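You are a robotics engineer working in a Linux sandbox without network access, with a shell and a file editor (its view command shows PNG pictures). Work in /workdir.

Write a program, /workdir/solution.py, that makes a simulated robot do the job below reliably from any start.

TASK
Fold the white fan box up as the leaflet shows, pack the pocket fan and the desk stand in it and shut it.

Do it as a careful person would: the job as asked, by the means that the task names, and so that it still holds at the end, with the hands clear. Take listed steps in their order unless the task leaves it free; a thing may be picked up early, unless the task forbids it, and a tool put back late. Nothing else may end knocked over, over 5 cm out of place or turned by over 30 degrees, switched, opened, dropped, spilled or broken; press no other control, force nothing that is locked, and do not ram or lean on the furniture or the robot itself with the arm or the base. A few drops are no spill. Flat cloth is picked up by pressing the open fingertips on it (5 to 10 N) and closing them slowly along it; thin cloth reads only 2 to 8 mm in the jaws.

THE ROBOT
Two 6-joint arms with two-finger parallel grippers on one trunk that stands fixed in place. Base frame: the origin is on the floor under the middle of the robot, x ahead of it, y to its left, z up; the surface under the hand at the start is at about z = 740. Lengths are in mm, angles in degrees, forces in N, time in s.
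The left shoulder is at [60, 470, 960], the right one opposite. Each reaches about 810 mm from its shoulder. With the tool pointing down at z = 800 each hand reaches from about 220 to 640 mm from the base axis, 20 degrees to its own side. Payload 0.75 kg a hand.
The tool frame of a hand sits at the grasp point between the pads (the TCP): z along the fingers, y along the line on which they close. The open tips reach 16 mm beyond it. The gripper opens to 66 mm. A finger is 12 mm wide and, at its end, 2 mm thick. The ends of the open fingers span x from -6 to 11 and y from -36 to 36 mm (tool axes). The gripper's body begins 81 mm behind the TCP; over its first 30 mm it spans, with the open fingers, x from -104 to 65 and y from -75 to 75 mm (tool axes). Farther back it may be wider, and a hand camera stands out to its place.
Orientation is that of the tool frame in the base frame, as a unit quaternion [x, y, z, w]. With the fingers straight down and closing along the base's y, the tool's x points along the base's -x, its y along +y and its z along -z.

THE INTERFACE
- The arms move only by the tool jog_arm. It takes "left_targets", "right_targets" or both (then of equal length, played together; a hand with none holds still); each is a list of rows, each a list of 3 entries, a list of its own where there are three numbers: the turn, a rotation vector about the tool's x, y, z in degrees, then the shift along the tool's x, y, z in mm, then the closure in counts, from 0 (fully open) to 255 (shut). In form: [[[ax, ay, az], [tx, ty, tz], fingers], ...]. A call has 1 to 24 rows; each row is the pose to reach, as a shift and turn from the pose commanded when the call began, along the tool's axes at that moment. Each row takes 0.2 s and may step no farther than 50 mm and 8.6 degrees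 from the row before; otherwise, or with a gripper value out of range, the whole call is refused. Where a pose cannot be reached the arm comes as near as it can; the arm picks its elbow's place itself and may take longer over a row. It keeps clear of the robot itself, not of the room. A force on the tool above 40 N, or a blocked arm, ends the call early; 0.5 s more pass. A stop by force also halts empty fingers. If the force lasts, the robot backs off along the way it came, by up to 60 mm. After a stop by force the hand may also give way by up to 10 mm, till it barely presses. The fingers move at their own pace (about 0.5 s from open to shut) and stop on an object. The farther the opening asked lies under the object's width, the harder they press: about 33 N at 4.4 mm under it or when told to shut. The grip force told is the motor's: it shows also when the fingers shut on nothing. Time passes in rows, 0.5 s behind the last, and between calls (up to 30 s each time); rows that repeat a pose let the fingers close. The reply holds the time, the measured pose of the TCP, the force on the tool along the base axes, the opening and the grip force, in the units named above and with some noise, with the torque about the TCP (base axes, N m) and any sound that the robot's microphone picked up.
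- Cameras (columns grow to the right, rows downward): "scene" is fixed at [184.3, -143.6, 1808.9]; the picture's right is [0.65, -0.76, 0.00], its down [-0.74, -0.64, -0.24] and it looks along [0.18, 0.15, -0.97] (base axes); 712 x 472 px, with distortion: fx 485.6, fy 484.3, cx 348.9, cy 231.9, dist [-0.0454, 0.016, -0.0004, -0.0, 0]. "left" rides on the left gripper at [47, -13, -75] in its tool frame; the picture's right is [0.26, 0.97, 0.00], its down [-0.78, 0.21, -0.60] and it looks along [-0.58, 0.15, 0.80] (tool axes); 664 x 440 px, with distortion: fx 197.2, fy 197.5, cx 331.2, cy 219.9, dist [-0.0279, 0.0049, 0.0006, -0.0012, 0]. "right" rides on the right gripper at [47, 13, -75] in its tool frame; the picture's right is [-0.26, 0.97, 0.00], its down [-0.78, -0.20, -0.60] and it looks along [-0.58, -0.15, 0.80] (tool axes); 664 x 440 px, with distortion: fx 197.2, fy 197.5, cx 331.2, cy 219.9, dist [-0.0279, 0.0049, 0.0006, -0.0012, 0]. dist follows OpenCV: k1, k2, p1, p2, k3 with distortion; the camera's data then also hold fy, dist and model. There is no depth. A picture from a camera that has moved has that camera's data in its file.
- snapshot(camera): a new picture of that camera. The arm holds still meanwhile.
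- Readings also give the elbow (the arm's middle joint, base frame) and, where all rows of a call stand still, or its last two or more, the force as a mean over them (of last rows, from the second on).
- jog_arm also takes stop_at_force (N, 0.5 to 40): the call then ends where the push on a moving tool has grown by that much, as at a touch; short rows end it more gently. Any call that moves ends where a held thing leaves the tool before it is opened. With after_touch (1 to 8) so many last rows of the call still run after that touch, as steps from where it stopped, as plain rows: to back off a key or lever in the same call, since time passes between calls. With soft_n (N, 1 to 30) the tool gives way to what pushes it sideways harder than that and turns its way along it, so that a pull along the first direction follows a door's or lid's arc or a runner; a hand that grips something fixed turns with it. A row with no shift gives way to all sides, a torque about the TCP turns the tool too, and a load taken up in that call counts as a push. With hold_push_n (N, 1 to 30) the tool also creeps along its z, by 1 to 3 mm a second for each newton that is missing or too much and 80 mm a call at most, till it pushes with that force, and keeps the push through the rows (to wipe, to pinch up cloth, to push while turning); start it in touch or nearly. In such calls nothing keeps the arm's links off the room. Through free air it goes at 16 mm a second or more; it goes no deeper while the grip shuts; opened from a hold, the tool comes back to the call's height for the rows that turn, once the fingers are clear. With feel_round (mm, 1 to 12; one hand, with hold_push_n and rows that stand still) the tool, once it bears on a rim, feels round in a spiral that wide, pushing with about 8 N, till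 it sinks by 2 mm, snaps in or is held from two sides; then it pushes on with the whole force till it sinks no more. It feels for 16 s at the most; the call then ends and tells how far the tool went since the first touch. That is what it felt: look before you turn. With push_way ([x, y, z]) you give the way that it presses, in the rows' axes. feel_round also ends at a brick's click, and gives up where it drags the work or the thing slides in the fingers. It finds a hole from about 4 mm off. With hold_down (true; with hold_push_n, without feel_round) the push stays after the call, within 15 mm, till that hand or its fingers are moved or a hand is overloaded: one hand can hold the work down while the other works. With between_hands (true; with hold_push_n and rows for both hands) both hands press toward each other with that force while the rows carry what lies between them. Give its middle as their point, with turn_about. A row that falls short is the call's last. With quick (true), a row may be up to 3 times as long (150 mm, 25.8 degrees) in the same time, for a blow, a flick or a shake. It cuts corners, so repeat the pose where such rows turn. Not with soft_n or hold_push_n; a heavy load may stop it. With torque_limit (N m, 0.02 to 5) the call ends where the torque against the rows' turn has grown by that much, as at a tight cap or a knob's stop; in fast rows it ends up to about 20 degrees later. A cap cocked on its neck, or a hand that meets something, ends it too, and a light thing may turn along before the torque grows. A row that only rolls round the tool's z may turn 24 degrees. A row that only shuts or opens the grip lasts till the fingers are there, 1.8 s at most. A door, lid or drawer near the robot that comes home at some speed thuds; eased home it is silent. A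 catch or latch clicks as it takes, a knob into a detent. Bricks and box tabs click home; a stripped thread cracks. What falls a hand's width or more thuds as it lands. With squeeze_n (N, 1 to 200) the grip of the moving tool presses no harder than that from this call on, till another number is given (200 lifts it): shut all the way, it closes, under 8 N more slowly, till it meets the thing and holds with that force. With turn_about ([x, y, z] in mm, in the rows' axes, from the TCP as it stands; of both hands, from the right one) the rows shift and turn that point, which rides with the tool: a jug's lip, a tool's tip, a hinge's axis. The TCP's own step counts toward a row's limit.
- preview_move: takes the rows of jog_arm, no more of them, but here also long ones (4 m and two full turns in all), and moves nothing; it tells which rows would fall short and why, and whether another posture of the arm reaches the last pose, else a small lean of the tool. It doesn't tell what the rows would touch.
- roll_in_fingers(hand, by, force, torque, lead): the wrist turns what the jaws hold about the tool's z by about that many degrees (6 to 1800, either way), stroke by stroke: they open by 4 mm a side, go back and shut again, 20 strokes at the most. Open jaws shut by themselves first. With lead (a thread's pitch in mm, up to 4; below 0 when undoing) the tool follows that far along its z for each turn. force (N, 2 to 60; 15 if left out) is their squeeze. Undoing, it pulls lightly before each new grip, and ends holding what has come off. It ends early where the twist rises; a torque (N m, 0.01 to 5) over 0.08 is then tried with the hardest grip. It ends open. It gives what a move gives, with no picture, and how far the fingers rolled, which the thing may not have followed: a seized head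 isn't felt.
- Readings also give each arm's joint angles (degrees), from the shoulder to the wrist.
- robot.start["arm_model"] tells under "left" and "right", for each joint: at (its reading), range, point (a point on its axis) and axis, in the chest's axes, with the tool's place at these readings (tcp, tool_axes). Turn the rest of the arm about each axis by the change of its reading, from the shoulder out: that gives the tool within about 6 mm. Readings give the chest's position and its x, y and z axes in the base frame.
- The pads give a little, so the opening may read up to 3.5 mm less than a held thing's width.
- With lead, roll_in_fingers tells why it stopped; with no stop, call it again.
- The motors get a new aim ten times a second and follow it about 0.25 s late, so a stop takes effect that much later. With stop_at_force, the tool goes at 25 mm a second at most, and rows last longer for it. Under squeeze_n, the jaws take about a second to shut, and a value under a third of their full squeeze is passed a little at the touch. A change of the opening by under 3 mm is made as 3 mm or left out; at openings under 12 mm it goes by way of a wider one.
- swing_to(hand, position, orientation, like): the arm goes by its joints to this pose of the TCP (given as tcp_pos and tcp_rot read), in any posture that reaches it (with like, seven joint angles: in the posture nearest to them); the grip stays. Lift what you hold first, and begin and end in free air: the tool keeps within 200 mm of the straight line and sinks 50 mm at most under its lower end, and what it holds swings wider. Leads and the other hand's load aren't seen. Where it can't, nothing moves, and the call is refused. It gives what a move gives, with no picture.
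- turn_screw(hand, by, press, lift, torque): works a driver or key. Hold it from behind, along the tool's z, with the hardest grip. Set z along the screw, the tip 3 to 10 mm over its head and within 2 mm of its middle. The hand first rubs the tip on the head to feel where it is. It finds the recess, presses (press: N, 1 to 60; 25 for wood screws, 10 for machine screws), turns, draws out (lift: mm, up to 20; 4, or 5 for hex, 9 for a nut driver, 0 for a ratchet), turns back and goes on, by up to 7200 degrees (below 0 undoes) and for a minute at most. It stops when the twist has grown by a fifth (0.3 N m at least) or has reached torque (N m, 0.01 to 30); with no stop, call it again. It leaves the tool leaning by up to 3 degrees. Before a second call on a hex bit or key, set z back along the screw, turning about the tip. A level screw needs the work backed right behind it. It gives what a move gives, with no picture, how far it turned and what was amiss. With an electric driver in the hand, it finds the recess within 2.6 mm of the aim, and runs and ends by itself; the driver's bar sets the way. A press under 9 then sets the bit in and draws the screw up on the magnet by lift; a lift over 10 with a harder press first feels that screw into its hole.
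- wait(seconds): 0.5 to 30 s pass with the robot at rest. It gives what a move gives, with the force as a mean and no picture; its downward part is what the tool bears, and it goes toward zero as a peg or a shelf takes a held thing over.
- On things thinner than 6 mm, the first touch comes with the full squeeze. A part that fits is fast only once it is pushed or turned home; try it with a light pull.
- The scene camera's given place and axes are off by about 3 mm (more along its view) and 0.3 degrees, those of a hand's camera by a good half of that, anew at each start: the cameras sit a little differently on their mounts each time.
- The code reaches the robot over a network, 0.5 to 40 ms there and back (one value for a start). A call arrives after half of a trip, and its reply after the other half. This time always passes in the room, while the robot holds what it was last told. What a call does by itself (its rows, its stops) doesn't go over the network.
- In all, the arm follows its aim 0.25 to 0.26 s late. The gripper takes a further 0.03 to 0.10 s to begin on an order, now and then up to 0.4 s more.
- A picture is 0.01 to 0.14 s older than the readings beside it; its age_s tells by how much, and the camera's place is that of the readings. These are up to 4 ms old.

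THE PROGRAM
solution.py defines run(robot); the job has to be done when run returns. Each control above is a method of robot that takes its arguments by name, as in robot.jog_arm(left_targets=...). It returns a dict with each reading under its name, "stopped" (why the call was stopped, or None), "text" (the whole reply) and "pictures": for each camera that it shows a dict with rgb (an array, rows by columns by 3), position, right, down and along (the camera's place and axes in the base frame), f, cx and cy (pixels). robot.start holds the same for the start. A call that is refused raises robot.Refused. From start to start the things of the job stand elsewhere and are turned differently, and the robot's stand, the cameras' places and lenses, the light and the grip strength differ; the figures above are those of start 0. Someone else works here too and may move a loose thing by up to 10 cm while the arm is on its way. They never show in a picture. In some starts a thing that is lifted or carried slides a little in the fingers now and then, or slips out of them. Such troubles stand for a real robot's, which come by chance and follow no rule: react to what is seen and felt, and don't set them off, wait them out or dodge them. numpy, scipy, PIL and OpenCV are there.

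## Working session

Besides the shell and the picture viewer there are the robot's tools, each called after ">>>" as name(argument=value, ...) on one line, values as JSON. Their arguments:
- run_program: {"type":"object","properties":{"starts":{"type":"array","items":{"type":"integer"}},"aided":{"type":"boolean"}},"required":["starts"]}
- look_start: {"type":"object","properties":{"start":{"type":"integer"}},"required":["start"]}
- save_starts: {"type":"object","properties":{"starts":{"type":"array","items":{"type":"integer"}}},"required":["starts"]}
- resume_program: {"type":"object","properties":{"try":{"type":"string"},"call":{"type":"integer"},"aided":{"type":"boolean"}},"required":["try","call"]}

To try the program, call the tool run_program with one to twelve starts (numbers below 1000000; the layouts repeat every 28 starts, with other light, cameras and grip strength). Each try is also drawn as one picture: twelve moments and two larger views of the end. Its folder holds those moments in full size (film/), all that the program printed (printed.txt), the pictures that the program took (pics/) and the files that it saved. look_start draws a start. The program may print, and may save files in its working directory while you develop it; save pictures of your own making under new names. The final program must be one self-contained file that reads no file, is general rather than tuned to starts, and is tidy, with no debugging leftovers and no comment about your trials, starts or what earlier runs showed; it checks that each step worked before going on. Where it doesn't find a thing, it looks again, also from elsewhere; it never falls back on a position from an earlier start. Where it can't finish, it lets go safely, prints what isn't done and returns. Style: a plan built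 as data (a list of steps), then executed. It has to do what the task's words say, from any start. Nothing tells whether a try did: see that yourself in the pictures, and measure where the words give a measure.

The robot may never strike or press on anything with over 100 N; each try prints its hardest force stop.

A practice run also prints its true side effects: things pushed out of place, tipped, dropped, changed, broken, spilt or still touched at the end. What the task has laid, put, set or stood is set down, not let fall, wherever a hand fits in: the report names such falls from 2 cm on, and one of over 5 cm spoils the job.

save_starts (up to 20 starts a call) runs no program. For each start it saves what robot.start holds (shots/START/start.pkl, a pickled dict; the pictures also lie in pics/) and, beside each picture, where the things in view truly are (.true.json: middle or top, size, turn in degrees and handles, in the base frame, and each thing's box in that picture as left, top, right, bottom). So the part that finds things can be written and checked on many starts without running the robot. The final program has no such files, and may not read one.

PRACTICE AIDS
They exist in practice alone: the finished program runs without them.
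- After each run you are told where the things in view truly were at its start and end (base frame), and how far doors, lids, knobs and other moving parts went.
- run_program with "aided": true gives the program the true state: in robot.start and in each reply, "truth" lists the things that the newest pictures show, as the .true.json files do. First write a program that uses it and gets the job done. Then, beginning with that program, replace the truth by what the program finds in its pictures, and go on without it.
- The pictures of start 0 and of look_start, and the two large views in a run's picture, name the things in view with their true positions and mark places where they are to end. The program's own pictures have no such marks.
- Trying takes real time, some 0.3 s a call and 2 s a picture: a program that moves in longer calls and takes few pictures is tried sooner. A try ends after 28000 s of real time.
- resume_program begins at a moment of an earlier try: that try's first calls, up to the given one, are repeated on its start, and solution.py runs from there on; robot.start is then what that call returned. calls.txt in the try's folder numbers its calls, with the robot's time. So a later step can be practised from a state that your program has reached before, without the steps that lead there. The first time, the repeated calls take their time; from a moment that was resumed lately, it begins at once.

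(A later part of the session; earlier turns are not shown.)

>>> run_program(starts=[300,301,302,303,304,305,306,307,308,309])

```text
start 300: the program ran to its end; ended at 1007 s after 651 calls; force stops 0; side effects: none; picture: runs/126_start300/film.png
truly, at the start (base frame, mm): white fan box middle [460.0, 92.0, 741.0], turned 178.0 degrees; pocket fan middle [526.0, 389.0, 751.0], turned -54.0 degrees; white fan box inside top [460.0, 91.0, 743.0], turned 178.0 degrees; desk stand middle [445.0, -369.0, 748.0], turned -51.0 degrees; white fan box lid flap middle [450.0, -165.0, 741.0], turned to -0.0 degrees (shut 90.0, open 0.0); white fan box lid middle [453.0, -84.0, 741.0], turned to -0.0 degrees (shut 90.0, open 0.0); white fan box right lid wing middle [312.0, -81.0, 741.0], turned to 0.0 degrees (shut 90.0, open 0.0); white fan box back wall middle [457.0, 2.0, 741.0], turned to -0.0 degrees (shut 90.0, open 0.0); white fan box right front ear middle [311.0, 188.0, 741.0], turned to -0.0 degrees (shut 90.0, open 0.0); white fan box right back ear middle [304.0, 8.0, 741.0], turned to 0.0 degrees (shut 90.0, open 0.0); white fan box front wall middle [464.0, 183.0, 741.0], turned to -0.0 degrees (shut 90.0, open 0.0); white fan box wall top middle [465.0, 213.0, 741.0], turned to -0.0 degrees (shut 90.0, open 0.0); white fan box right side middle [307.0, 98.0, 741.0], turned to 0.0 degrees (shut 90.0, open 0.0); white fan box inner wall middle [466.0, 242.0, 741.0], turned to -0.0 degrees (shut 90.0, open 0.0); white fan box left lid wing middle [595.0, -92.0, 741.0], turned to 0.0 degrees (shut 90.0, open 0.0); white fan box left back ear middle [610.0, -3.0, 741.0], turned to 0.0 degrees (shut 90.0, open 0.0)
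truly, at the end (base frame, mm): white fan box middle [396.0, 24.0, 741.0], turned -170.0 degrees; white fan box inside top [396.0, 23.0, 743.0], turned -170.0 degrees; white fan box wall top middle [386.0, 84.0, 795.0], turned to 89.6 degrees (shut 90.0, open 0.0); white fan box front wall middle [385.0, 88.0, 768.0], turned to 89.5 degrees (shut 90.0, open 0.0); white fan box inner wall middle [386.0, 81.0, 769.0], turned to 89.6 degrees (shut 90.0, open 0.0); white fan box lid flap middle [387.0, 76.0, 766.0], turned to 84.4 degrees (shut 90.0, open 0.0); white fan box right back ear middle [311.0, -52.0, 768.0], turned to 89.5 degrees (shut 90.0, open 0.0); white fan box back wall middle [407.0, -40.0, 768.0], turned to 87.8 degrees (shut 90.0, open 0.0); white fan box lid middle [397.0, 17.0, 791.0], turned to 95.4 degrees (shut 90.0, open 0.0)
truly, parts that move: white fan box lid flap turns from 90 (shut) to 0 (open) degrees: -0 at the start, -0 to 118.1 on the way, 84.4 at the end; white fan box lid turns from 90 (shut) to 0 (open) degrees: -0 at the start, -0.1 to 95.4 on the way, 95.4 at the end; white fan box right lid wing turns from 90 (shut) to 0 (open) degrees: 0 at the start, 0 to 172 on the way, 98 at the end; white fan box back wall turns from 90 (shut) to 0 (open) degrees: -0 at the start, -0 to 90.5 on the way, 87.8 at the end; white fan box right front ear turns from 90 (shut) to 0 (open) degrees: -0 at the start, -25 to 152.7 on the way, 89.6 at the end; white fan box right back ear turns from 90 (shut) to 0 (open) degrees: 0 at the start, -24.9 to 160.1 on the way, 89.5 at the end; white fan box front wall turns from 90 (shut) to 0 (open) degrees: -0 at the start, -0.1 to 90.6 on the way, 89.5 at the end; white fan box wall top turns from 90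 (shut) to 0 (open) degrees: -0 at the start, -0 to 94.1 on the way, 89.6 at the end
The box is folded, packed and shut.

start 301: the program ran to its end; ended at 1041 s after 688 calls; force stops 0; side effects: none; picture: runs/126_start301/film.png
truly, at the start (base frame, mm): white fan box middle [393.0, 94.0, 741.0], turned -178.0 degrees; pocket fan middle [329.0, 394.0, 751.0], turned 43.0 degrees; white fan box inside top [393.0, 93.0, 743.0], turned -178.0 degrees; desk stand middle [471.0, -259.0, 748.0], turned -125.0 degrees; white fan box lid middle [399.0, -82.0, 741.0], turned to -0.0 degrees (shut 90.0, open 0.0); white fan box right lid wing middle [258.0, -90.0, 741.0], turned to 0.0 degrees (shut 90.0, open 0.0); white fan box inner wall middle [388.0, 244.0, 741.0], turned to -0.0 degrees (shut 90.0, open 0.0); white fan box back wall middle [396.0, 4.0, 741.0], turned to -0.0 degrees (shut 90.0, open 0.0); white fan box lid flap middle [402.0, -163.0, 741.0], turned to -0.0 degrees (shut 90.0, open 0.0); white fan box wall top middle [389.0, 215.0, 741.0], turned to -0.0 degrees (shut 90.0, open 0.0); white fan box right back ear middle [243.0, -1.0, 741.0], turned to 0.0 degrees (shut 90.0, open 0.0); white fan box front wall middle [390.0, 185.0, 741.0], turned to -0.0 degrees (shut 90.0, open 0.0); white fan box left front ear middle [543.0, 189.0, 741.0], turned to -0.0 degrees (shut 90.0, open 0.0); white fan box right side middle [240.0, 89.0, 741.0], turned to 0.0 degrees (shut 90.0, open 0.0); white fan box left lid wing middle [541.0, -80.0, 741.0], turned to 0.0 degrees (shut 90.0, open 0.0); white fan box right front ear middle [237.0, 179.0, 741.0], turned to -0.0 degrees (shut 90.0, open 0.0)
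truly, at the end (base frame, mm): white fan box middle [400.0, 25.0, 741.0], turned -171.0 degrees; white fan box wall top middle [391.0, 86.0, 795.0], turned to 89.7 degrees (shut 90.0, open 0.0); white fan box front wall middle [390.0, 89.0, 768.0], turned to 89.5 degrees (shut 90.0, open 0.0); white fan box inner wall middle [391.0, 82.0, 769.0], turned to 89.5 degrees (shut 90.0, open 0.0); white fan box lid flap middle [392.0, 77.0, 766.0], turned to 84.4 degrees (shut 90.0, open 0.0); white fan box right back ear middle [314.0, -50.0, 768.0], turned to 89.7 degrees (shut 90.0, open 0.0); white fan box lid middle [402.0, 18.0, 791.0], turned to 95.4 degrees (shut 90.0, open 0.0); white fan box back wall middle [411.0, -39.0, 768.0], turned to 87.8 degrees (shut 90.0, open 0.0); white fan box right side middle [275.0, 5.0, 768.0], turned to 89.8 degrees (shut 90.0, open 0.0); white fan box right lid wing middle [283.0, 1.0, 772.0], turned to 95.1 degrees (shut 90.0, open 0.0)
truly, parts that move: white fan box lid turns from 90 (shut) to 0 (open) degrees: -0 at the start, -0 to 95.4 on the way, 95.4 at the end; white fan box right lid wing turns from 90 (shut) to 0 (open) degrees: 0 at the start, 0 to 170 on the way, 95.1 at the end; white fan box inner wall turns from 90 (shut) to 0 (open) degrees: -0 at the start, -0 to 134.1 on the way, 89.5 at the end; white fan box back wall turns from 90 (shut) to 0 (open) degrees: -0 at the start, -0.1 to 90.5 on the way, 87.8 at the end; white fan box lid flap turns from 90 (shut) to 0 (open) degrees: -0 at the start, -0 to 117.8 on the way, 84.4 at the end; white fan box wall top turns from 90 (shut) to 0 (open) degrees: -0 at the start, -0.1 to 94.1 on the way, 89.7 at the end; white fan box right back ear turns from 90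 (shut) to 0 (open) degrees: 0 at the start, -47.3 to 160.4 on the way, 89.7 at the end; white fan box front wall turns from 90 (shut) to 0 (open) degrees: -0 at the start, -0.1 to 90.7 on the way, 89.5 at the end
The box is folded, packed and shut.

start 302: the program ran to its end; ended at 1035 s after 660 calls; force stops 0; side effects: none; picture: runs/126_start302/film.png
truly, at the start (base frame, mm): white fan box middle [445.0, 54.0, 741.0], turned 167.0 degrees; pocket fan middle [448.0, 418.0, 751.0], turned 18.0 degrees; white fan box inside top [445.0, 53.0, 743.0], turned 167.0 degrees; desk stand middle [614.0, -263.0, 748.0], turned 168.0 degrees; white fan box inner wall middle [479.0, 201.0, 741.0], turned to -0.0 degrees (shut 90.0, open 0.0); white fan box wall top middle [472.0, 172.0, 741.0], turned to -0.0 degrees (shut 90.0, open 0.0); white fan box right front ear middle [316.0, 176.0, 741.0], turned to -0.0 degrees (shut 90.0, open 0.0); white fan box front wall middle [465.0, 143.0, 741.0], turned to -0.0 degrees (shut 90.0, open 0.0); white fan box right side middle [296.0, 88.0, 741.0], turned to 0.0 degrees (shut 90.0, open 0.0); white fan box left front ear middle [614.0, 108.0, 741.0], turned to -0.0 degrees (shut 90.0, open 0.0); white fan box right back ear middle [276.0, 1.0, 741.0], turned to 0.0 degrees (shut 90.0, open 0.0); white fan box back wall middle [425.0, -34.0, 741.0], turned to -0.0 degrees (shut 90.0, open 0.0); white fan box left side middle [595.0, 21.0, 741.0], turned to 0.0 degrees (shut 90.0, open 0.0)
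truly, at the end (base frame, mm): white fan box middle [399.0, 30.0, 741.0], turned -170.0 degrees; white fan box wall top middle [389.0, 90.0, 795.0], turned to 89.7 degrees (shut 90.0, open 0.0); white fan box front wall middle [388.0, 93.0, 768.0], turned to 89.5 degrees (shut 90.0, open 0.0); white fan box inner wall middle [390.0, 86.0, 769.0], turned to 89.5 degrees (shut 90.0, open 0.0); white fan box right back ear middle [314.0, -47.0, 768.0], turned to 89.5 degrees (shut 90.0, open 0.0); white fan box lid middle [401.0, 23.0, 791.0], turned to 95.4 degrees (shut 90.0, open 0.0); white fan box back wall middle [411.0, -35.0, 768.0], turned to 87.8 degrees (shut 90.0, open 0.0); white fan box right side middle [275.0, 8.0, 768.0], turned to 89.8 degrees (shut 90.0, open 0.0); white fan box right lid wing middle [283.0, 4.0, 772.0], turned to 97.7 degrees (shut 90.0, open 0.0)
truly, parts that move: white fan box inner wall turns from 90 (shut) to 0 (open) degrees: -0 at the start, -0 to 129.7 on the way, 89.5 at the end; white fan box wall top turns from 90 (shut) to 0 (open) degrees: -0 at the start, -0 to 93.9 on the way, 89.7 at the end; white fan box right front ear turns from 90 (shut) to 0 (open) degrees: -0 at the start, -23.4 to 150.5 on the way, 89.6 at the end; white fan box front wall turns from 90 (shut) to 0 (open) degrees: -0 at the start, -0.1 to 90.6 on the way, 89.5 at the end; white fan box right side turns from 90 (shut) to 0 (open) degrees: 0 at the start, -0.1 to 144.6 on the way, 89.8 at the end; white fan box left front ear turns from 90 (shut) to 0 (open) degrees: -0 at the start, -31.9 to 155 on the way, 89.6 at the end; white fan box right back ear turns from 90 (shut) to 0 (open) degrees: 0 at the start, -23.3 to 160.1 on the way, 89.5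 at the end; white fan box back wall turns from 90 (shut) to 0 (open) degrees: -0 at the start, -0.1 to 90.5 on the way, 87.8 at the end
The box is folded, packed and shut.

start 303: the program ran to its end; ended at 1005 s after 658 calls; force stops 0; side effects: none; picture: runs/126_start303/film.png
truly, at the start (base frame, mm): white fan box middle [365.0, 71.0, 741.0], turned 161.0 degrees; pocket fan middle [458.0, 481.0, 751.0], turned 44.0 degrees; white fan box inside top [365.0, 69.0, 743.0], turned 161.0 degrees; desk stand middle [254.0, -334.0, 748.0], turned -101.0 degrees; white fan box inner wall middle [415.0, 212.0, 741.0], turned to -0.0 degrees (shut 90.0, open 0.0); white fan box lid middle [307.0, -95.0, 741.0], turned to -0.0 degrees (shut 90.0, open 0.0); white fan box back wall middle [335.0, -15.0, 741.0], turned to -0.0 degrees (shut 90.0, open 0.0); white fan box wall top middle [405.0, 185.0, 741.0], turned to -0.0 degrees (shut 90.0, open 0.0); white fan box lid flap middle [280.0, -172.0, 741.0], turned to -0.0 degrees (shut 90.0, open 0.0); white fan box right lid wing middle [173.0, -51.0, 741.0], turned to 0.0 degrees (shut 90.0, open 0.0); white fan box right back ear middle [191.0, 37.0, 741.0], turned to 0.0 degrees (shut 90.0, open 0.0); white fan box front wall middle [396.0, 157.0, 741.0], turned to -0.0 degrees (shut 90.0, open 0.0); white fan box left lid wing middle [440.0, -145.0, 741.0], turned to 0.0 degrees (shut 90.0, open 0.0); white fan box right front ear middle [251.0, 206.0, 741.0], turned to -0.0 degrees (shut 90.0, open 0.0); white fan box right side middle [221.0, 122.0, 741.0], turned to 0.0 degrees (shut 90.0, open 0.0); white fan box left back ear middle [480.0, -65.0, 741.0], turned to 0.0 degrees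 (shut 90.0, open 0.0)
truly, at the end (base frame, mm): white fan box middle [400.0, 32.0, 741.0], turned -169.0 degrees; white fan box wall top middle [389.0, 92.0, 795.0], turned to 90.1 degrees (shut 90.0, open 0.0); white fan box front wall middle [388.0, 96.0, 768.0], turned to 89.5 degrees (shut 90.0, open 0.0); white fan box inner wall middle [389.0, 89.0, 769.0], turned to 89.1 degrees (shut 90.0, open 0.0); white fan box lid flap middle [390.0, 84.0, 766.0], turned to 84.4 degrees (shut 90.0, open 0.0); white fan box right back ear middle [315.0, -45.0, 768.0], turned to 89.5 degrees (shut 90.0, open 0.0); white fan box lid middle [401.0, 25.0, 791.0], turned to 95.4 degrees (shut 90.0, open 0.0); white fan box back wall middle [412.0, -32.0, 768.0], turned to 87.8 degrees (shut 90.0, open 0.0); white fan box right side middle [275.0, 9.0, 768.0], turned to 89.8 degrees (shut 90.0, open 0.0); white fan box right lid wing middle [283.0, 5.0, 772.0], turned to 96.5 degrees (shut 90.0, open 0.0)
truly, parts that move: white fan box inner wall turns from 90 (shut) to 0 (open) degrees: -0 at the start, -0 to 131.4 on the way, 89.1 at the end; white fan box lid turns from 90 (shut) to 0 (open) degrees: -0 at the start, -0.2 to 95.4 on the way, 95.4 at the end; white fan box back wall turns from 90 (shut) to 0 (open) degrees: -0 at the start, -0.1 to 90.6 on the way, 87.8 at the end; white fan box wall top turns from 90 (shut) to 0 (open) degrees: -0 at the start, -0.1 to 93.9 on the way, 90.1 at the end; white fan box lid flap turns from 90 (shut) to 0 (open) degrees: -0 at the start, -0 to 117.7 on the way, 84.4 at the end; white fan box right lid wing turns from 90 (shut) to 0 (open) degrees: 0 at the start, 0 to 171.2 on the way, 96.5 at the end; white fan box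 right back ear turns from 90 (shut) to 0 (open) degrees: 0 at the start, -26.1 to 159.6 on the way, 89.5 at the end; white fan box front wall turns from 90 (shut) to 0 (open) degrees: -0 at the start, -0.1 to 90.6 on the way, 89.5 at the end
The box is folded, packed and shut.

start 304: the program ran to its end; ended at 1040 s after 681 calls; force stops 0; side effects: none; picture: runs/126_start304/film.png
truly, at the start (base frame, mm): white fan box middle [372.0, 142.0, 741.0], turned 178.0 degrees; pocket fan middle [440.0, 398.0, 751.0], turned 20.0 degrees; white fan box inside top [372.0, 141.0, 743.0], turned 178.0 degrees; desk stand middle [363.0, -227.0, 748.0], turned -158.0 degrees; white fan box lid middle [365.0, -34.0, 741.0], turned to -0.0 degrees (shut 90.0, open 0.0); white fan box back wall middle [368.0, 52.0, 741.0], turned to -0.0 degrees (shut 90.0, open 0.0); white fan box lid flap middle [362.0, -115.0, 741.0], turned to -0.0 degrees (shut 90.0, open 0.0); white fan box right lid wing middle [223.0, -31.0, 741.0], turned to 0.0 degrees (shut 90.0, open 0.0); white fan box left lid wing middle [506.0, -43.0, 741.0], turned to 0.0 degrees (shut 90.0, open 0.0); white fan box right back ear middle [215.0, 58.0, 741.0], turned to 0.0 degrees (shut 90.0, open 0.0); white fan box left back ear middle [521.0, 46.0, 741.0], turned to 0.0 degrees (shut 90.0, open 0.0); white fan box right side middle [219.0, 148.0, 741.0], turned to 0.0 degrees (shut 90.0, open 0.0); white fan box inner wall middle [378.0, 292.0, 741.0], turned to -0.0 degrees (shut 90.0, open 0.0); white fan box wall top middle [377.0, 263.0, 741.0], turned to -0.0 degrees (shut 90.0, open 0.0); white fan box left side middle [525.0, 136.0, 741.0], turned to 0.0 degrees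 (shut 90.0, open 0.0); white fan box front wall middle [376.0, 233.0, 741.0], turned to -0.0 degrees (shut 90.0, open 0.0)
truly, at the end (base frame, mm): white fan box middle [406.0, 25.0, 741.0], turned -170.0 degrees; white fan box wall top middle [395.0, 85.0, 795.0], turned to 87.4 degrees (shut 90.0, open 0.0); white fan box front wall middle [395.0, 88.0, 768.0], turned to 89.5 degrees (shut 90.0, open 0.0); white fan box inner wall middle [396.0, 81.0, 769.0], turned to 91.9 degrees (shut 90.0, open 0.0); white fan box lid flap middle [397.0, 77.0, 766.0], turned to 84.3 degrees (shut 90.0, open 0.0); white fan box right back ear middle [321.0, -52.0, 768.0], turned to 89.5 degrees (shut 90.0, open 0.0); white fan box back wall middle [417.0, -39.0, 768.0], turned to 87.8 degrees (shut 90.0, open 0.0); white fan box lid middle [407.0, 18.0, 791.0], turned to 95.4 degrees (shut 90.0, open 0.0)
truly, parts that move: white fan box lid turns from 90 (shut) to 0 (open) degrees: -0 at the start, -0.1 to 95.4 on the way, 95.4 at the end; white fan box back wall turns from 90 (shut) to 0 (open) degrees: -0 at the start, -0.2 to 90.5 on the way, 87.8 at the end; white fan box lid flap turns from 90 (shut) to 0 (open) degrees: -0 at the start, -0 to 118.4 on the way, 84.3 at the end; white fan box right lid wing turns from 90 (shut) to 0 (open) degrees: 0 at the start, 0 to 169.1 on the way, 94.8 at the end; white fan box left lid wing turns from 90 (shut) to 0 (open) degrees: 0 at the start, 0 to 167.2 on the way, 95.3 at the end; white fan box right back ear turns from 90 (shut) to 0 (open) degrees: 0 at the start, -24 to 159.7 on the way, 89.5 at the end; white fan box left back ear turns from 90 (shut) to 0 (open) degrees: 0 at the start, -31.5 to 160.6 on the way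, 89.5 at the end; white fan box right side turns from 90 (shut) to 0 (open) degrees: 0 at the start, 0 to 144.9 on the way, 89.8 at the end
The box is folded, packed and shut.

start 305: the program ran to its end; ended at 1052 s after 697 calls; force stops 0; side effects: none; picture: runs/126_start305/film.png
truly, at the start (base frame, mm): white fan box middle [361.0, 31.0, 741.0], turned -151.0 degrees; pocket fan middle [391.0, 262.0, 751.0], turned -177.0 degrees; white fan box inside top [362.0, 29.0, 743.0], turned -151.0 degrees; desk stand middle [436.0, -385.0, 748.0], turned -117.0 degrees; white fan box right back ear middle [272.0, -123.0, 741.0], turned to 0.0 degrees (shut 90.0, open 0.0); white fan box right lid wing middle [326.0, -195.0, 741.0], turned to 0.0 degrees (shut 90.0, open 0.0); white fan box wall top middle [302.0, 136.0, 741.0], turned to -0.0 degrees (shut 90.0, open 0.0); white fan box inner wall middle [287.0, 161.0, 741.0], turned to -0.0 degrees (shut 90.0, open 0.0); white fan box left front ear middle [450.0, 184.0, 741.0], turned to -0.0 degrees (shut 90.0, open 0.0); white fan box front wall middle [317.0, 110.0, 741.0], turned to -0.0 degrees (shut 90.0, open 0.0); white fan box back wall middle [406.0, -48.0, 741.0], turned to -0.0 degrees (shut 90.0, open 0.0); white fan box right side middle [228.0, -44.0, 741.0], turned to 0.0 degrees (shut 90.0, open 0.0); white fan box lid middle [448.0, -123.0, 741.0], turned to -0.0 degrees (shut 90.0, open 0.0); white fan box left side middle [495.0, 106.0, 741.0], turned to 0.0 degrees (shut 90.0, open 0.0); white fan box lid flap middle [488.0, -193.0, 741.0], turned to -0.0 degrees (shut 90.0, open 0.0); white fan box right front ear middle [184.0, 34.0, 741.0], turned to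 -0.0 degrees (shut 90.0, open 0.0)
truly, at the end (base frame, mm): white fan box middle [392.0, 33.0, 741.0], turned -169.0 degrees; white fan box wall top middle [381.0, 92.0, 795.0], turned to 90.2 degrees (shut 90.0, open 0.0); white fan box front wall middle [380.0, 96.0, 768.0], turned to 89.5 degrees (shut 90.0, open 0.0); white fan box inner wall middle [381.0, 89.0, 769.0], turned to 89.0 degrees (shut 90.0, open 0.0); white fan box right back ear middle [307.0, -45.0, 768.0], turned to 89.5 degrees (shut 90.0, open 0.0); white fan box lid middle [393.0, 26.0, 791.0], turned to 95.4 degrees (shut 90.0, open 0.0); white fan box back wall middle [404.0, -31.0, 768.0], turned to 87.8 degrees (shut 90.0, open 0.0); white fan box right side middle [267.0, 9.0, 768.0], turned to 89.8 degrees (shut 90.0, open 0.0)
truly, parts that move: white fan box right back ear turns from 90 (shut) to 0 (open) degrees: 0 at the start, -23.8 to 159.6 on the way, 89.5 at the end; white fan box right lid wing turns from 90 (shut) to 0 (open) degrees: 0 at the start, 0 to 172 on the way, 94.9 at the end; white fan box wall top turns from 90 (shut) to 0 (open) degrees: -0 at the start, -0.1 to 94 on the way, 90.2 at the end; white fan box inner wall turns from 90 (shut) to 0 (open) degrees: -0 at the start, -0 to 130.9 on the way, 89 at the end; white fan box left front ear turns from 90 (shut) to 0 (open) degrees: -0 at the start, -27.9 to 153.5 on the way, 89.6 at the end; white fan box front wall turns from 90 (shut) to 0 (open) degrees: -0 at the start, -0.1 to 90.6 on the way, 89.5 at the end; white fan box back wall turns from 90 (shut) to 0 (open) degrees: -0 at the start, -0.1 to 90.5 on the way, 87.8 at the end; white fan box right side turns from 90 (shut) to 0 (open) degrees: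 0 at the start, 0 to 144.8 on the way, 89.8 at the end
The box is folded, packed and shut.

start 306: the program ran to its end; ended at 1017 s after 679 calls; force stops 0; side effects: none; picture: runs/126_start306/film.png
truly, at the start (base frame, mm): white fan box middle [351.0, 115.0, 741.0], turned 172.0 degrees; pocket fan middle [359.0, 373.0, 751.0], turned 18.0 degrees; white fan box inside top [351.0, 113.0, 743.0], turned 172.0 degrees; desk stand middle [255.0, -240.0, 748.0], turned 155.0 degrees; white fan box lid middle [325.0, -60.0, 741.0], turned to -0.0 degrees (shut 90.0, open 0.0); white fan box back wall middle [337.0, 25.0, 741.0], turned to -0.0 degrees (shut 90.0, open 0.0); white fan box lid flap middle [313.0, -140.0, 741.0], turned to -0.0 degrees (shut 90.0, open 0.0); white fan box left lid wing middle [464.0, -83.0, 741.0], turned to 0.0 degrees (shut 90.0, open 0.0); white fan box left back ear middle [489.0, 3.0, 741.0], turned to 0.0 degrees (shut 90.0, open 0.0); white fan box right lid wing middle [184.0, -42.0, 741.0], turned to 0.0 degrees (shut 90.0, open 0.0); white fan box right back ear middle [186.0, 48.0, 741.0], turned to 0.0 degrees (shut 90.0, open 0.0); white fan box left side middle [502.0, 92.0, 741.0], turned to 0.0 degrees (shut 90.0, open 0.0); white fan box right side middle [199.0, 137.0, 741.0], turned to 0.0 degrees (shut 90.0, open 0.0); white fan box front wall middle [364.0, 205.0, 741.0], turned to -0.0 degrees (shut 90.0, open 0.0); white fan box inner wall middle [373.0, 263.0, 741.0], turned to -0.0 degrees (shut 90.0, open 0.0); white fan box wall top middle [369.0, 234.0, 741.0], turned to -0.0 degrees (shut 90.0, open 0.0)
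truly, at the end (base frame, mm): white fan box middle [405.0, 30.0, 741.0], turned -169.0 degrees; white fan box wall top middle [394.0, 90.0, 795.0], turned to 90.2 degrees (shut 90.0, open 0.0); white fan box front wall middle [394.0, 93.0, 768.0], turned to 89.5 degrees (shut 90.0, open 0.0); white fan box inner wall middle [395.0, 86.0, 769.0], turned to 89.1 degrees (shut 90.0, open 0.0); white fan box lid flap middle [396.0, 82.0, 766.0], turned to 84.4 degrees (shut 90.0, open 0.0); white fan box right back ear middle [321.0, -48.0, 768.0], turned to 89.5 degrees (shut 90.0, open 0.0); white fan box lid middle [407.0, 23.0, 791.0], turned to 95.4 degrees (shut 90.0, open 0.0); white fan box back wall middle [417.0, -34.0, 768.0], turned to 87.8 degrees (shut 90.0, open 0.0); white fan box right side middle [281.0, 7.0, 768.0], turned to 89.8 degrees (shut 90.0, open 0.0); white fan box right lid wing middle [289.0, 3.0, 772.0], turned to 98.6 degrees (shut 90.0, open 0.0)
truly, parts that move: white fan box lid turns from 90 (shut) to 0 (open) degrees: -0 at the start, -0 to 95.4 on the way, 95.4 at the end; white fan box back wall turns from 90 (shut) to 0 (open) degrees: -0 at the start, -0.3 to 90.5 on the way, 87.8 at the end; white fan box lid flap turns from 90 (shut) to 0 (open) degrees: -0 at the start, -0 to 117.3 on the way, 84.4 at the end; white fan box left lid wing turns from 90 (shut) to 0 (open) degrees: 0 at the start, 0 to 172 on the way, 98.4 at the end; white fan box left back ear turns from 90 (shut) to 0 (open) degrees: 0 at the start, -24.6 to 160.5 on the way, 89.5 at the end; white fan box right lid wing turns from 90 (shut) to 0 (open) degrees: 0 at the start, 0 to 172 on the way, 98.6 at the end; white fan box right back ear turns from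 90 (shut) to 0 (open) degrees: 0 at the start, -23.7 to 156.7 on the way, 89.5 at the end; white fan box left side turns from 90 (shut) to 0 (open) degrees: 0 at the start, 0 to 145.1 on the way, 89.8 at the end
The box is folded, packed and shut.

start 307: the program ran to its end; ended at 1015 s after 674 calls; force stops 0; side effects: none; picture: runs/126_start307/film.png
truly, at the start (base frame, mm): white fan box middle [391.0, -27.0, 741.0], turned -161.0 degrees; pocket fan middle [373.0, 242.0, 751.0], turned 13.0 degrees; white fan box inside top [391.0, -28.0, 743.0], turned -161.0 degrees; desk stand middle [337.0, -467.0, 748.0], turned 166.0 degrees; white fan box right lid wing middle [316.0, -242.0, 741.0], turned to 0.0 degrees (shut 90.0, open 0.0); white fan box lid middle [449.0, -193.0, 741.0], turned to -0.0 degrees (shut 90.0, open 0.0); white fan box back wall middle [421.0, -112.0, 741.0], turned to -0.0 degrees (shut 90.0, open 0.0); white fan box right back ear middle [276.0, -162.0, 741.0], turned to 0.0 degrees (shut 90.0, open 0.0); white fan box wall top middle [351.0, 87.0, 741.0], turned to -0.0 degrees (shut 90.0, open 0.0); white fan box inner wall middle [341.0, 115.0, 741.0], turned to -0.0 degrees (shut 90.0, open 0.0); white fan box front wall middle [361.0, 59.0, 741.0], turned to -0.0 degrees (shut 90.0, open 0.0); white fan box lid flap middle [476.0, -269.0, 741.0], turned to -0.0 degrees (shut 90.0, open 0.0); white fan box right side middle [246.0, -77.0, 741.0], turned to 0.0 degrees (shut 90.0, open 0.0); white fan box right front ear middle [217.0, 8.0, 741.0], turned to -0.0 degrees (shut 90.0, open 0.0); white fan box left front ear middle [505.0, 109.0, 741.0], turned to -0.0 degrees (shut 90.0, open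 0.0); white fan box left lid wing middle [583.0, -149.0, 741.0], turned to 0.0 degrees (shut 90.0, open 0.0)
truly, at the end (base frame, mm): white fan box middle [393.0, 29.0, 741.0], turned -170.0 degrees; white fan box wall top middle [382.0, 89.0, 795.0], turned to 88.3 degrees (shut 90.0, open 0.0); white fan box front wall middle [382.0, 92.0, 768.0], turned to 89.5 degrees (shut 90.0, open 0.0); white fan box inner wall middle [383.0, 85.0, 769.0], turned to 90.9 degrees (shut 90.0, open 0.0); white fan box right back ear middle [307.0, -48.0, 768.0], turned to 89.6 degrees (shut 90.0, open 0.0); white fan box back wall middle [404.0, -35.0, 768.0], turned to 87.8 degrees (shut 90.0, open 0.0); white fan box lid middle [394.0, 22.0, 791.0], turned to 95.4 degrees (shut 90.0, open 0.0)
truly, parts that move: white fan box right lid wing turns from 90 (shut) to 0 (open) degrees: 0 at the start, 0 to 167.4 on the way, 92.8 at the end; white fan box lid turns from 90 (shut) to 0 (open) degrees: -0 at the start, -0 to 95.4 on the way, 95.4 at the end; white fan box back wall turns from 90 (shut) to 0 (open) degrees: -0 at the start, -0.1 to 90.6 on the way, 87.8 at the end; white fan box right back ear turns from 90 (shut) to 0 (open) degrees: 0 at the start, -24.9 to 161.6 on the way, 89.6 at the end; white fan box wall top turns from 90 (shut) to 0 (open) degrees: -0 at the start, -0.5 to 92.5 on the way, 88.3 at the end; white fan box inner wall turns from 90 (shut) to 0 (open) degrees: -0 at the start, -0 to 130.3 on the way, 90.9 at the end; white fan box front wall turns from 90 (shut) to 0 (open) degrees: -0 at the start, -0.1 to 90.6 on the way, 89.5 at the end; white fan box lid flap turns from 90 (shut) to 0 (open) degrees: -0 at the start, -0 to 116.9 on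 the way, 84.3 at the end
The box is folded, packed and shut.

start 308: the program ran to its end; ended at 1019 s after 655 calls; force stops 1, the hardest at 42 N; side effects: none; picture: runs/126_start308/film.png
truly, at the start (base frame, mm): white fan box middle [358.0, 27.0, 741.0], turned 155.0 degrees; pocket fan middle [408.0, 374.0, 751.0], turned -42.0 degrees; white fan box inside top [357.0, 25.0, 743.0], turned 155.0 degrees; desk stand middle [502.0, -345.0, 748.0], turned -103.0 degrees; white fan box lid middle [284.0, -133.0, 741.0], turned to -0.0 degrees (shut 90.0, open 0.0); white fan box back wall middle [320.0, -56.0, 741.0], turned to -0.0 degrees (shut 90.0, open 0.0); white fan box left lid wing middle [411.0, -196.0, 741.0], turned to 0.0 degrees (shut 90.0, open 0.0); white fan box lid flap middle [250.0, -207.0, 741.0], turned to -0.0 degrees (shut 90.0, open 0.0); white fan box left back ear middle [459.0, -119.0, 741.0], turned to 0.0 degrees (shut 90.0, open 0.0); white fan box left side middle [497.0, -38.0, 741.0], turned to 0.0 degrees (shut 90.0, open 0.0); white fan box right back ear middle [181.0, 9.0, 741.0], turned to 0.0 degrees (shut 90.0, open 0.0); white fan box front wall middle [396.0, 109.0, 741.0], turned to -0.0 degrees (shut 90.0, open 0.0); white fan box wall top middle [408.0, 136.0, 741.0], turned to -0.0 degrees (shut 90.0, open 0.0); white fan box right front ear middle [257.0, 173.0, 741.0], turned to -0.0 degrees (shut 90.0, open 0.0); white fan box inner wall middle [421.0, 163.0, 741.0], turned to -0.0 degrees (shut 90.0, open 0.0); white fan box right side middle [219.0, 91.0, 741.0], turned to 0.0 degrees (shut 90.0, open 0.0)
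truly, at the end (base frame, mm): white fan box middle [412.0, 35.0, 741.0], turned -168.0 degrees; white fan box wall top middle [400.0, 94.0, 795.0], turned to 89.7 degrees (shut 90.0, open 0.0); white fan box front wall middle [399.0, 98.0, 768.0], turned to 89.5 degrees (shut 90.0, open 0.0); white fan box inner wall middle [401.0, 91.0, 769.0], turned to 89.6 degrees (shut 90.0, open 0.0); white fan box lid flap middle [402.0, 86.0, 766.0], turned to 84.4 degrees (shut 90.0, open 0.0); white fan box right back ear middle [330.0, -45.0, 768.0], turned to 89.5 degrees (shut 90.0, open 0.0); white fan box lid middle [414.0, 28.0, 791.0], turned to 95.4 degrees (shut 90.0, open 0.0); white fan box back wall middle [426.0, -29.0, 768.0], turned to 87.8 degrees (shut 90.0, open 0.0); white fan box right side middle [288.0, 9.0, 768.0], turned to 89.8 degrees (shut 90.0, open 0.0); white fan box right lid wing middle [296.0, 5.0, 772.0], turned to 97.2 degrees (shut 90.0, open 0.0)
truly, parts that move: white fan box lid turns from 90 (shut) to 0 (open) degrees: -0 at the start, -0.2 to 95.4 on the way, 95.4 at the end; white fan box back wall turns from 90 (shut) to 0 (open) degrees: -0 at the start, -0.3 to 90.6 on the way, 87.8 at the end; white fan box left lid wing turns from 90 (shut) to 0 (open) degrees: 0 at the start, 0 to 172 on the way, 98.9 at the end; white fan box lid flap turns from 90 (shut) to 0 (open) degrees: -0 at the start, -0.2 to 117.1 on the way, 84.4 at the end; white fan box left back ear turns from 90 (shut) to 0 (open) degrees: 0 at the start, -26.7 to 160.6 on the way, 89.5 at the end; white fan box left side turns from 90 (shut) to 0 (open) degrees: 0 at the start, 0 to 145.9 on the way, 89.8 at the end; white fan box right back ear turns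 from 90 (shut) to 0 (open) degrees: 0 at the start, -25.9 to 159.3 on the way, 89.5 at the end; white fan box front wall turns from 90 (shut) to 0 (open) degrees: -0 at the start, -0.1 to 90.6 on the way, 89.5 at the end
The box is folded, packed and shut.

start 309: the program ran to its end; ended at 1247 s after 822 calls; force stops 1, the hardest at 40 N; side effects: none; picture: runs/126_start309/film.png
truly, at the start (base frame, mm): white fan box middle [415.0, -42.0, 741.0], turned 178.0 degrees; pocket fan middle [498.0, 366.0, 751.0], turned 101.0 degrees; white fan box inside top [415.0, -43.0, 743.0], turned 178.0 degrees; desk stand middle [467.0, -378.0, 748.0], turned 8.0 degrees; white fan box lid middle [410.0, -218.0, 741.0], turned to -0.0 degrees (shut 90.0, open 0.0); white fan box lid flap middle [407.0, -299.0, 741.0], turned to -0.0 degrees (shut 90.0, open 0.0); white fan box back wall middle [412.0, -132.0, 741.0], turned to -0.0 degrees (shut 90.0, open 0.0); white fan box right lid wing middle [268.0, -217.0, 741.0], turned to 0.0 degrees (shut 90.0, open 0.0); white fan box left lid wing middle [551.0, -225.0, 741.0], turned to 0.0 degrees (shut 90.0, open 0.0); white fan box right back ear middle [259.0, -127.0, 741.0], turned to 0.0 degrees (shut 90.0, open 0.0); white fan box left back ear middle [565.0, -136.0, 741.0], turned to 0.0 degrees (shut 90.0, open 0.0); white fan box right front ear middle [265.0, 53.0, 741.0], turned to -0.0 degrees (shut 90.0, open 0.0); white fan box right side middle [262.0, -37.0, 741.0], turned to 0.0 degrees (shut 90.0, open 0.0); white fan box wall top middle [418.0, 79.0, 741.0], turned to -0.0 degrees (shut 90.0, open 0.0); white fan box front wall middle [418.0, 49.0, 741.0], turned to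 -0.0 degrees (shut 90.0, open 0.0); white fan box inner wall middle [419.0, 108.0, 741.0], turned to -0.0 degrees (shut 90.0, open 0.0)
truly, at the end (base frame, mm): white fan box middle [411.0, 49.0, 741.0], turned -171.0 degrees; pocket fan middle [420.0, 43.0, 754.0], turned -156.0 degrees; white fan box inside top [411.0, 47.0, 743.0], turned -171.0 degrees; desk stand middle [356.0, 71.0, 751.0], turned 50.0 degrees; white fan box wall top middle [401.0, 109.0, 795.0], turned to 83.5 degrees (shut 90.0, open 0.0); white fan box front wall middle [401.0, 112.0, 768.0], turned to 89.5 degrees (shut 90.0, open 0.0); white fan box inner wall middle [402.0, 105.0, 769.0], turned to 95.6 degrees (shut 90.0, open 0.0); white fan box right lid wing middle [301.0, -30.0, 837.0], turned to 93.5 degrees (shut 90.0, open 0.0); white fan box lid flap middle [420.0, -9.0, 918.0], turned to -2.0 degrees (shut 90.0, open 0.0); white fan box lid middle [423.0, -31.0, 840.0], turned to 54.5 degrees (shut 90.0, open 0.0); white fan box right back ear middle [324.0, -25.0, 768.0], turned to 92.4 degrees (shut 90.0, open 0.0); white fan box right side middle [286.0, 29.0, 768.0], turned to 89.5 degrees (shut 90.0, open 0.0); white fan box back wall middle [423.0, -31.0, 762.0], turned to 51.7 degrees (shut 90.0, open 0.0)
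truly, parts that move: white fan box lid turns from 90 (shut) to 0 (open) degrees: -0 at the start, -0.3 to 90.6 on the way, 54.5 at the end; white fan box lid flap turns from 90 (shut) to 0 (open) degrees: -0 at the start, -25.5 to 47.5 on the way, -2 at the end; white fan box back wall turns from 90 (shut) to 0 (open) degrees: -0 at the start, -0.1 to 90.6 on the way, 51.7 at the end; white fan box right lid wing turns from 90 (shut) to 0 (open) degrees: 0 at the start, 0 to 168.2 on the way, 93.5 at the end; white fan box left lid wing turns from 90 (shut) to 0 (open) degrees: 0 at the start, 0 to 166.2 on the way, 91.6 at the end; white fan box right back ear turns from 90 (shut) to 0 (open) degrees: 0 at the start, -26.3 to 160.4 on the way, 92.4 at the end; white fan box left back ear turns from 90 (shut) to 0 (open) degrees: 0 at the start, -27.1 to 159.2 on the way, 92 at the end; white fan box right front ear turns from 90 (shut) to 0 (open) degrees: -0 at the start, -26.4 to 152.2 on the way, 89.6 at the end
Could not shut the lid: stopped in row 1 (right hand): the force on the tool passed its limit at 40 N (the readings are from after the stop); the commanded pose is now the measured one.
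Not done: shut the lid.
```

View /workdir/runs/126_start309/film.png

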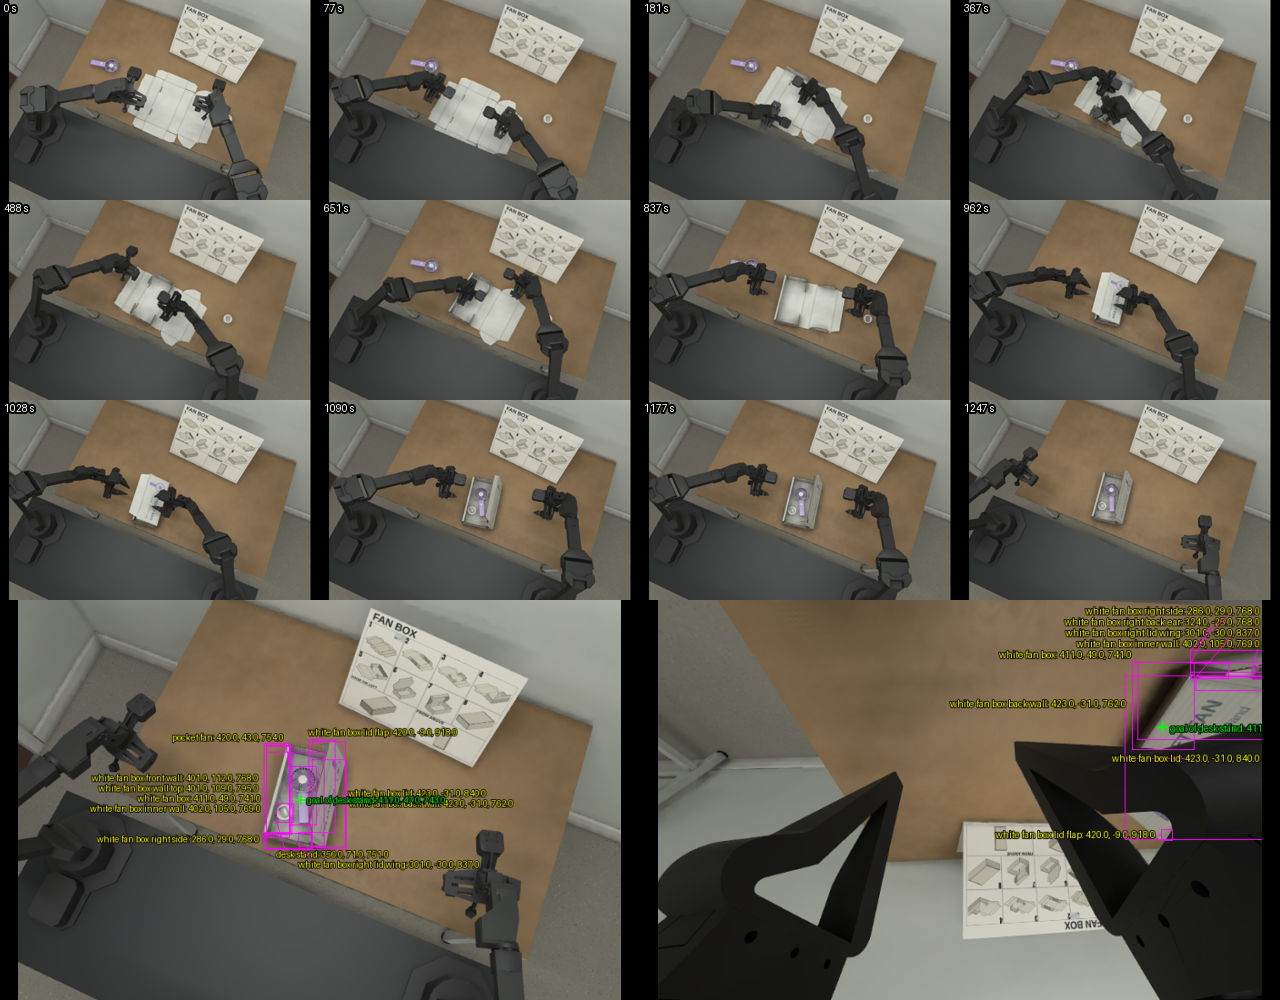

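View /workdir/runs/126_start308/film.png

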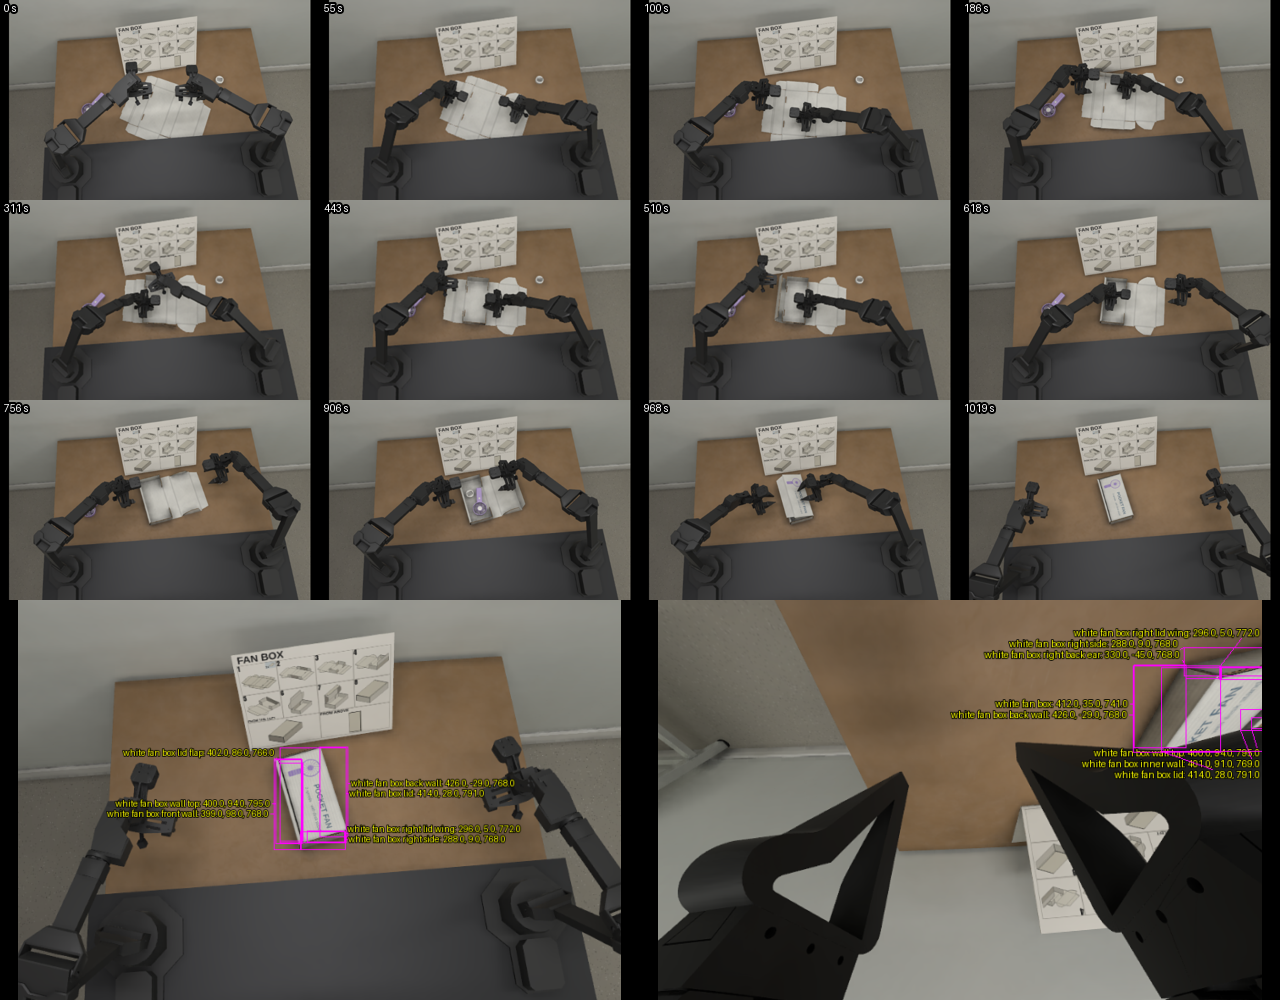

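```bash
cd /workdir && ls runs/126_start309 && head -5 runs/126_start309/calls.txt && wc -l runs/126_start309/calls.txt && cat dev/go && cat dev/harness.py
```

```text
calls.txt
film
film.png
pics
printed.txt
solution.py
1 2.1 s swing_to
2 3.6 s swing_to
3 3.6 s snapshot
4 7.0 s jog_arm
5 7.0 s snapshot
822 runs/126_start309/calls.txt
#!/bin/bash
# dev/go ARGS : thin solution; prints the call number for resume
cd /workdir
printf "import sys; sys.path.insert(0,'/workdir/dev')\nimport harness\ndef run(robot): harness.main(robot, $1)\n" > solution.py
python3 - "$1" <<'P'
import sys,glob,pickle
sys.path.insert(0,'/workdir/dev')
a=eval('dict('+sys.argv[1]+')')
import newlib;newlib.load()
if a.get('resume'):
    for r in a['resume'].split():
        for f in sorted(glob.glob(f"/workdir/runs/{r}*/state{a['first']}.pkl")):print(f.split('/')[-2],pickle.load(open(f,'rb'))['n'])
P
"""Dev wrapper: runs src/p*.py with logging, saved states and pictures."""
import sys,os,traceback;sys.path.insert(0,'/workdir/dev')
from newlib import *
class Proxy:
    def __init__(s,robot,n=0):
        s.robot=robot;s.start=robot.start;s.Refused=robot.Refused;s.n=n;s.out=open('out.txt','a',buffering=1);s.job=None;s.truth={};s.seen={};s.log=[];s.tags=[]
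        s.note(robot.start)
    def say(s,*a):print(s.n,*a,file=s.out)
    def note(s,r):
        for t in r.get('truth') or []:s.truth[t['name']]=t
    def __getattr__(s,k):
        def f(**a):
            try:r=getattr(s.robot,k)(**a)
            except s.Refused as e:s.say('!! refused',k,str(e)[:200]);raise
            s.n+=1;s.note(r);s.last=r
            for l in r['text'].split('\n'):
                if not l.startswith(('left_','right_','time','chest','left joints','right joints','taken','stops so')) and l.strip():s.say('>>',l[:200])
            return r
        return f
    def tline(s):
        tr=list(s.truth.values());o=[];b=s.truth.get('white fan box')
        if not b:return ''
        o.append('| %d,%d,%d,%d'%(*b['centre'],truth_of(tr,'white fan box')[2])+(f" tilt{b['tilt']}" if b['tilt'] else ''))
        for n,a in truth_folds(tr).items():
            if abs(a-s.seen.get(n,0))>=1.5:o.append(f'{short(n)}={a:.0f}');s.seen[n]=a
        for n in('pocket fan','desk stand'):
            if n in s.truth:
                c=np.array(s.truth[n]['centre'])
                if np.abs(c-s.seen.get(n,0)).max()>3:o.append(f"{n.split()[1]}@{c.astype(int)}{s.truth[n]['yaw']:.0f}"+(f" tilt{s.truth[n]['tilt']}" if s.truth[n]['tilt'] else ''));s.seen[n]=c
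        return ' '.join(o)
def instrument(m,P):
    f=lambda x,p=0:','.join(f'{v:.{p}f}' for v in x)
    def where():
        st=[x for x in traceback.extract_stack() if '/src/p' in x.filename and x.filename.split('/')[-1][1] in '567' and x.name not in('go','press','<lambda>','<listcomp>')]
        return f'{st[-1].name}:{st[-1].lineno}' if st else ''
    call=m.Hands.call
    def call2(s,control,**a):
        r=call(s,control,**a)
        if control not in('snapshot','preview_move'):
            I=m.inv(s.box);hs=[h for h in m.HANDS if h+'_targets' in a or a.get('hand')==h]
            P.say('.',where(),*[f"{h[0]}:{f((I@s.arms[h].tip())[:3,3],1)} e{f(-I[:3,:3]@s.arms[h].lag(),1)} w{s.arms[h].width:.0f} p{f(I[:3,:3]@s.arms[h].push)} F{f(I[:3,:3]@r[h+'_ft_force'])}" for h in hs],P.tline())
        return r
    m.Hands.call=call2
    snap=m.Job.snap
    def snap2(s,c):
        v=snap(s,c);p=dict(v.picture);p['rgb']=cv2.imencode('.png',p['rgb'])[1]
        os.makedirs('shots',exist_ok=True)
        pickle.dump(dict(n=P.n,cam=c,pic=p,eye=v.eye,cast=s.casts[c][(len(s.casts[c])-1)//2],box=s.box,folds=dict(s.folds),truth=list(P.truth.values()),where=where(),angles={h:a.angles for h,a in s.arms.items()},places=dict(s.places)),open(f'shots/{P.n:04d}.pkl','wb'))
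        return v
    m.Job.snap=snap2
    def fits(name):
        g=getattr(m,name)
        def h(*a,**k):
            r=g(*a,**k);P.fit=r;return r
        setattr(m,name,h)
    fits('fit_card')
    def wrap(name):
        g=getattr(m.Job,name)
        def h(s,*a,**k):
            B=s.box
            try:return g(s,*a,**k)
            finally:
                tr=list(P.truth.values());tb=truth_of(tr,'white fan box');tf=truth_folds(tr);ch=list(a[0]) if name=='survey' and a else ['back','lid','flap'] if name=='watch' else []
                P.say(name,a[0] if name!='survey' else '',f(m.place_of(s.box),1),'d',f(m.place_of(m.inv(B)@s.box),1),f'n{P.fit.found} s{P.fit.share:.2f}','err '+f(m.place_of(s.box)-tb,1) if tb is not None else '',
                      *([f"{short(n)}{'*'*(n in ch)}={v:.0f}"+(f'/{tf[n]:.0f}' if n in tf else '') for n,v in s.folds.items() if n in ch or abs(v-tf.get(n,v))>3] if name!='glance' else []))
        setattr(m.Job,name,h)
    wrap('survey');wrap('glance');wrap('watch')
    ft=m.find_thing
    def ft2(v,n,c,p):
        r=ft(v,n,c,p);t=truth_of(list(P.truth.values()),{'fan':'pocket fan','stand':'desk stand'}[n]);P.say('find',n,c[0],len(v),f'{r[0]:.2f}',f(r[1]),'' if t is None else 'true '+f(t));return r
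    m.find_thing=ft2
    fs=m.find_stand_on_card
    def fs2(v,p):
        r=fs(v,p);t=truth_of(list(P.truth.values()),'desk stand');P.say('find stand ring',len(v),f'{r[0]:.2f}',f(r[1]),'' if t is None else 'true '+f(t));return r
    m.find_stand_on_card=fs2
    cal=m.Job.calibrate
    def cal2(s,x):
        r=cal(s,x);P.say('cal',r,*[f(a.offsets,1) for a in s.arms.values()]);return r
    m.Job.calibrate=cal2
    ti=m.Trouble.__init__
    def ti2(s,*a):
        ti(s,*a)
        if not any(x.name=='stretch' for x in traceback.extract_stack()):P.say('!! trouble',where(),*a)
    m.Trouble.__init__=ti2
def main(robot,resume=None,first=0,last=99,exp=None):
    m=load();n=0
    os.system('cat /workdir/src/p*.py > program.py')
    if resume:
        here=os.path.basename(os.getcwd());k=here.split('_start')[-1] if '_start' in here else ''
        fs=[f for r in resume.split() for f in glob.glob(f'/workdir/runs/{r}*/state{first}.pkl')]
        sts=[pickle.load(open(f,'rb')) for f in fs]
        near=lambda st:sum(np.abs(st['job']['arms'][h].angles-np.array(robot.start[h+'_joint angles'])[m.JOINTS]).sum() for h in m.HANDS)
        st=min(sts,key=near);n=st['n'];assert exp or near(st)<3,near(st)
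    P=Proxy(robot,n);instrument(m,P)
    if resume:job=m.Job.__new__(m.Job);job.__dict__.update(st['job']);job.robot=P;job.__dict__.setdefault('seen',dict(job.folds));job.__dict__.setdefault('packed',{'fan':job.__dict__.get('packed_fan')});job.views=[];P.truth={**st['truth'],**P.truth}
    else:job=m.Job(P)
    def keep(k):pickle.dump(dict(n=P.n,truth=P.truth,job={a:b for a,b in job.__dict__.items() if a not in('robot','views')}),open(f'state{k}.pkl','wb'))
    try:
        if exp:return exp(m,job,P)
        for k,step in list(enumerate(m.PLAN))[first:last+1]:
            keep(k);P.say(f'== {k} {step.what}');amiss=m.carry_out(job,step)
            if amiss:P.say('!! FAILED',amiss);break
        else:keep(k+1);P.say('== DONE')
        if last==99:m.let_go(job)
    except Exception:P.say('!! CRASH',traceback.format_exc()[-900:])
```

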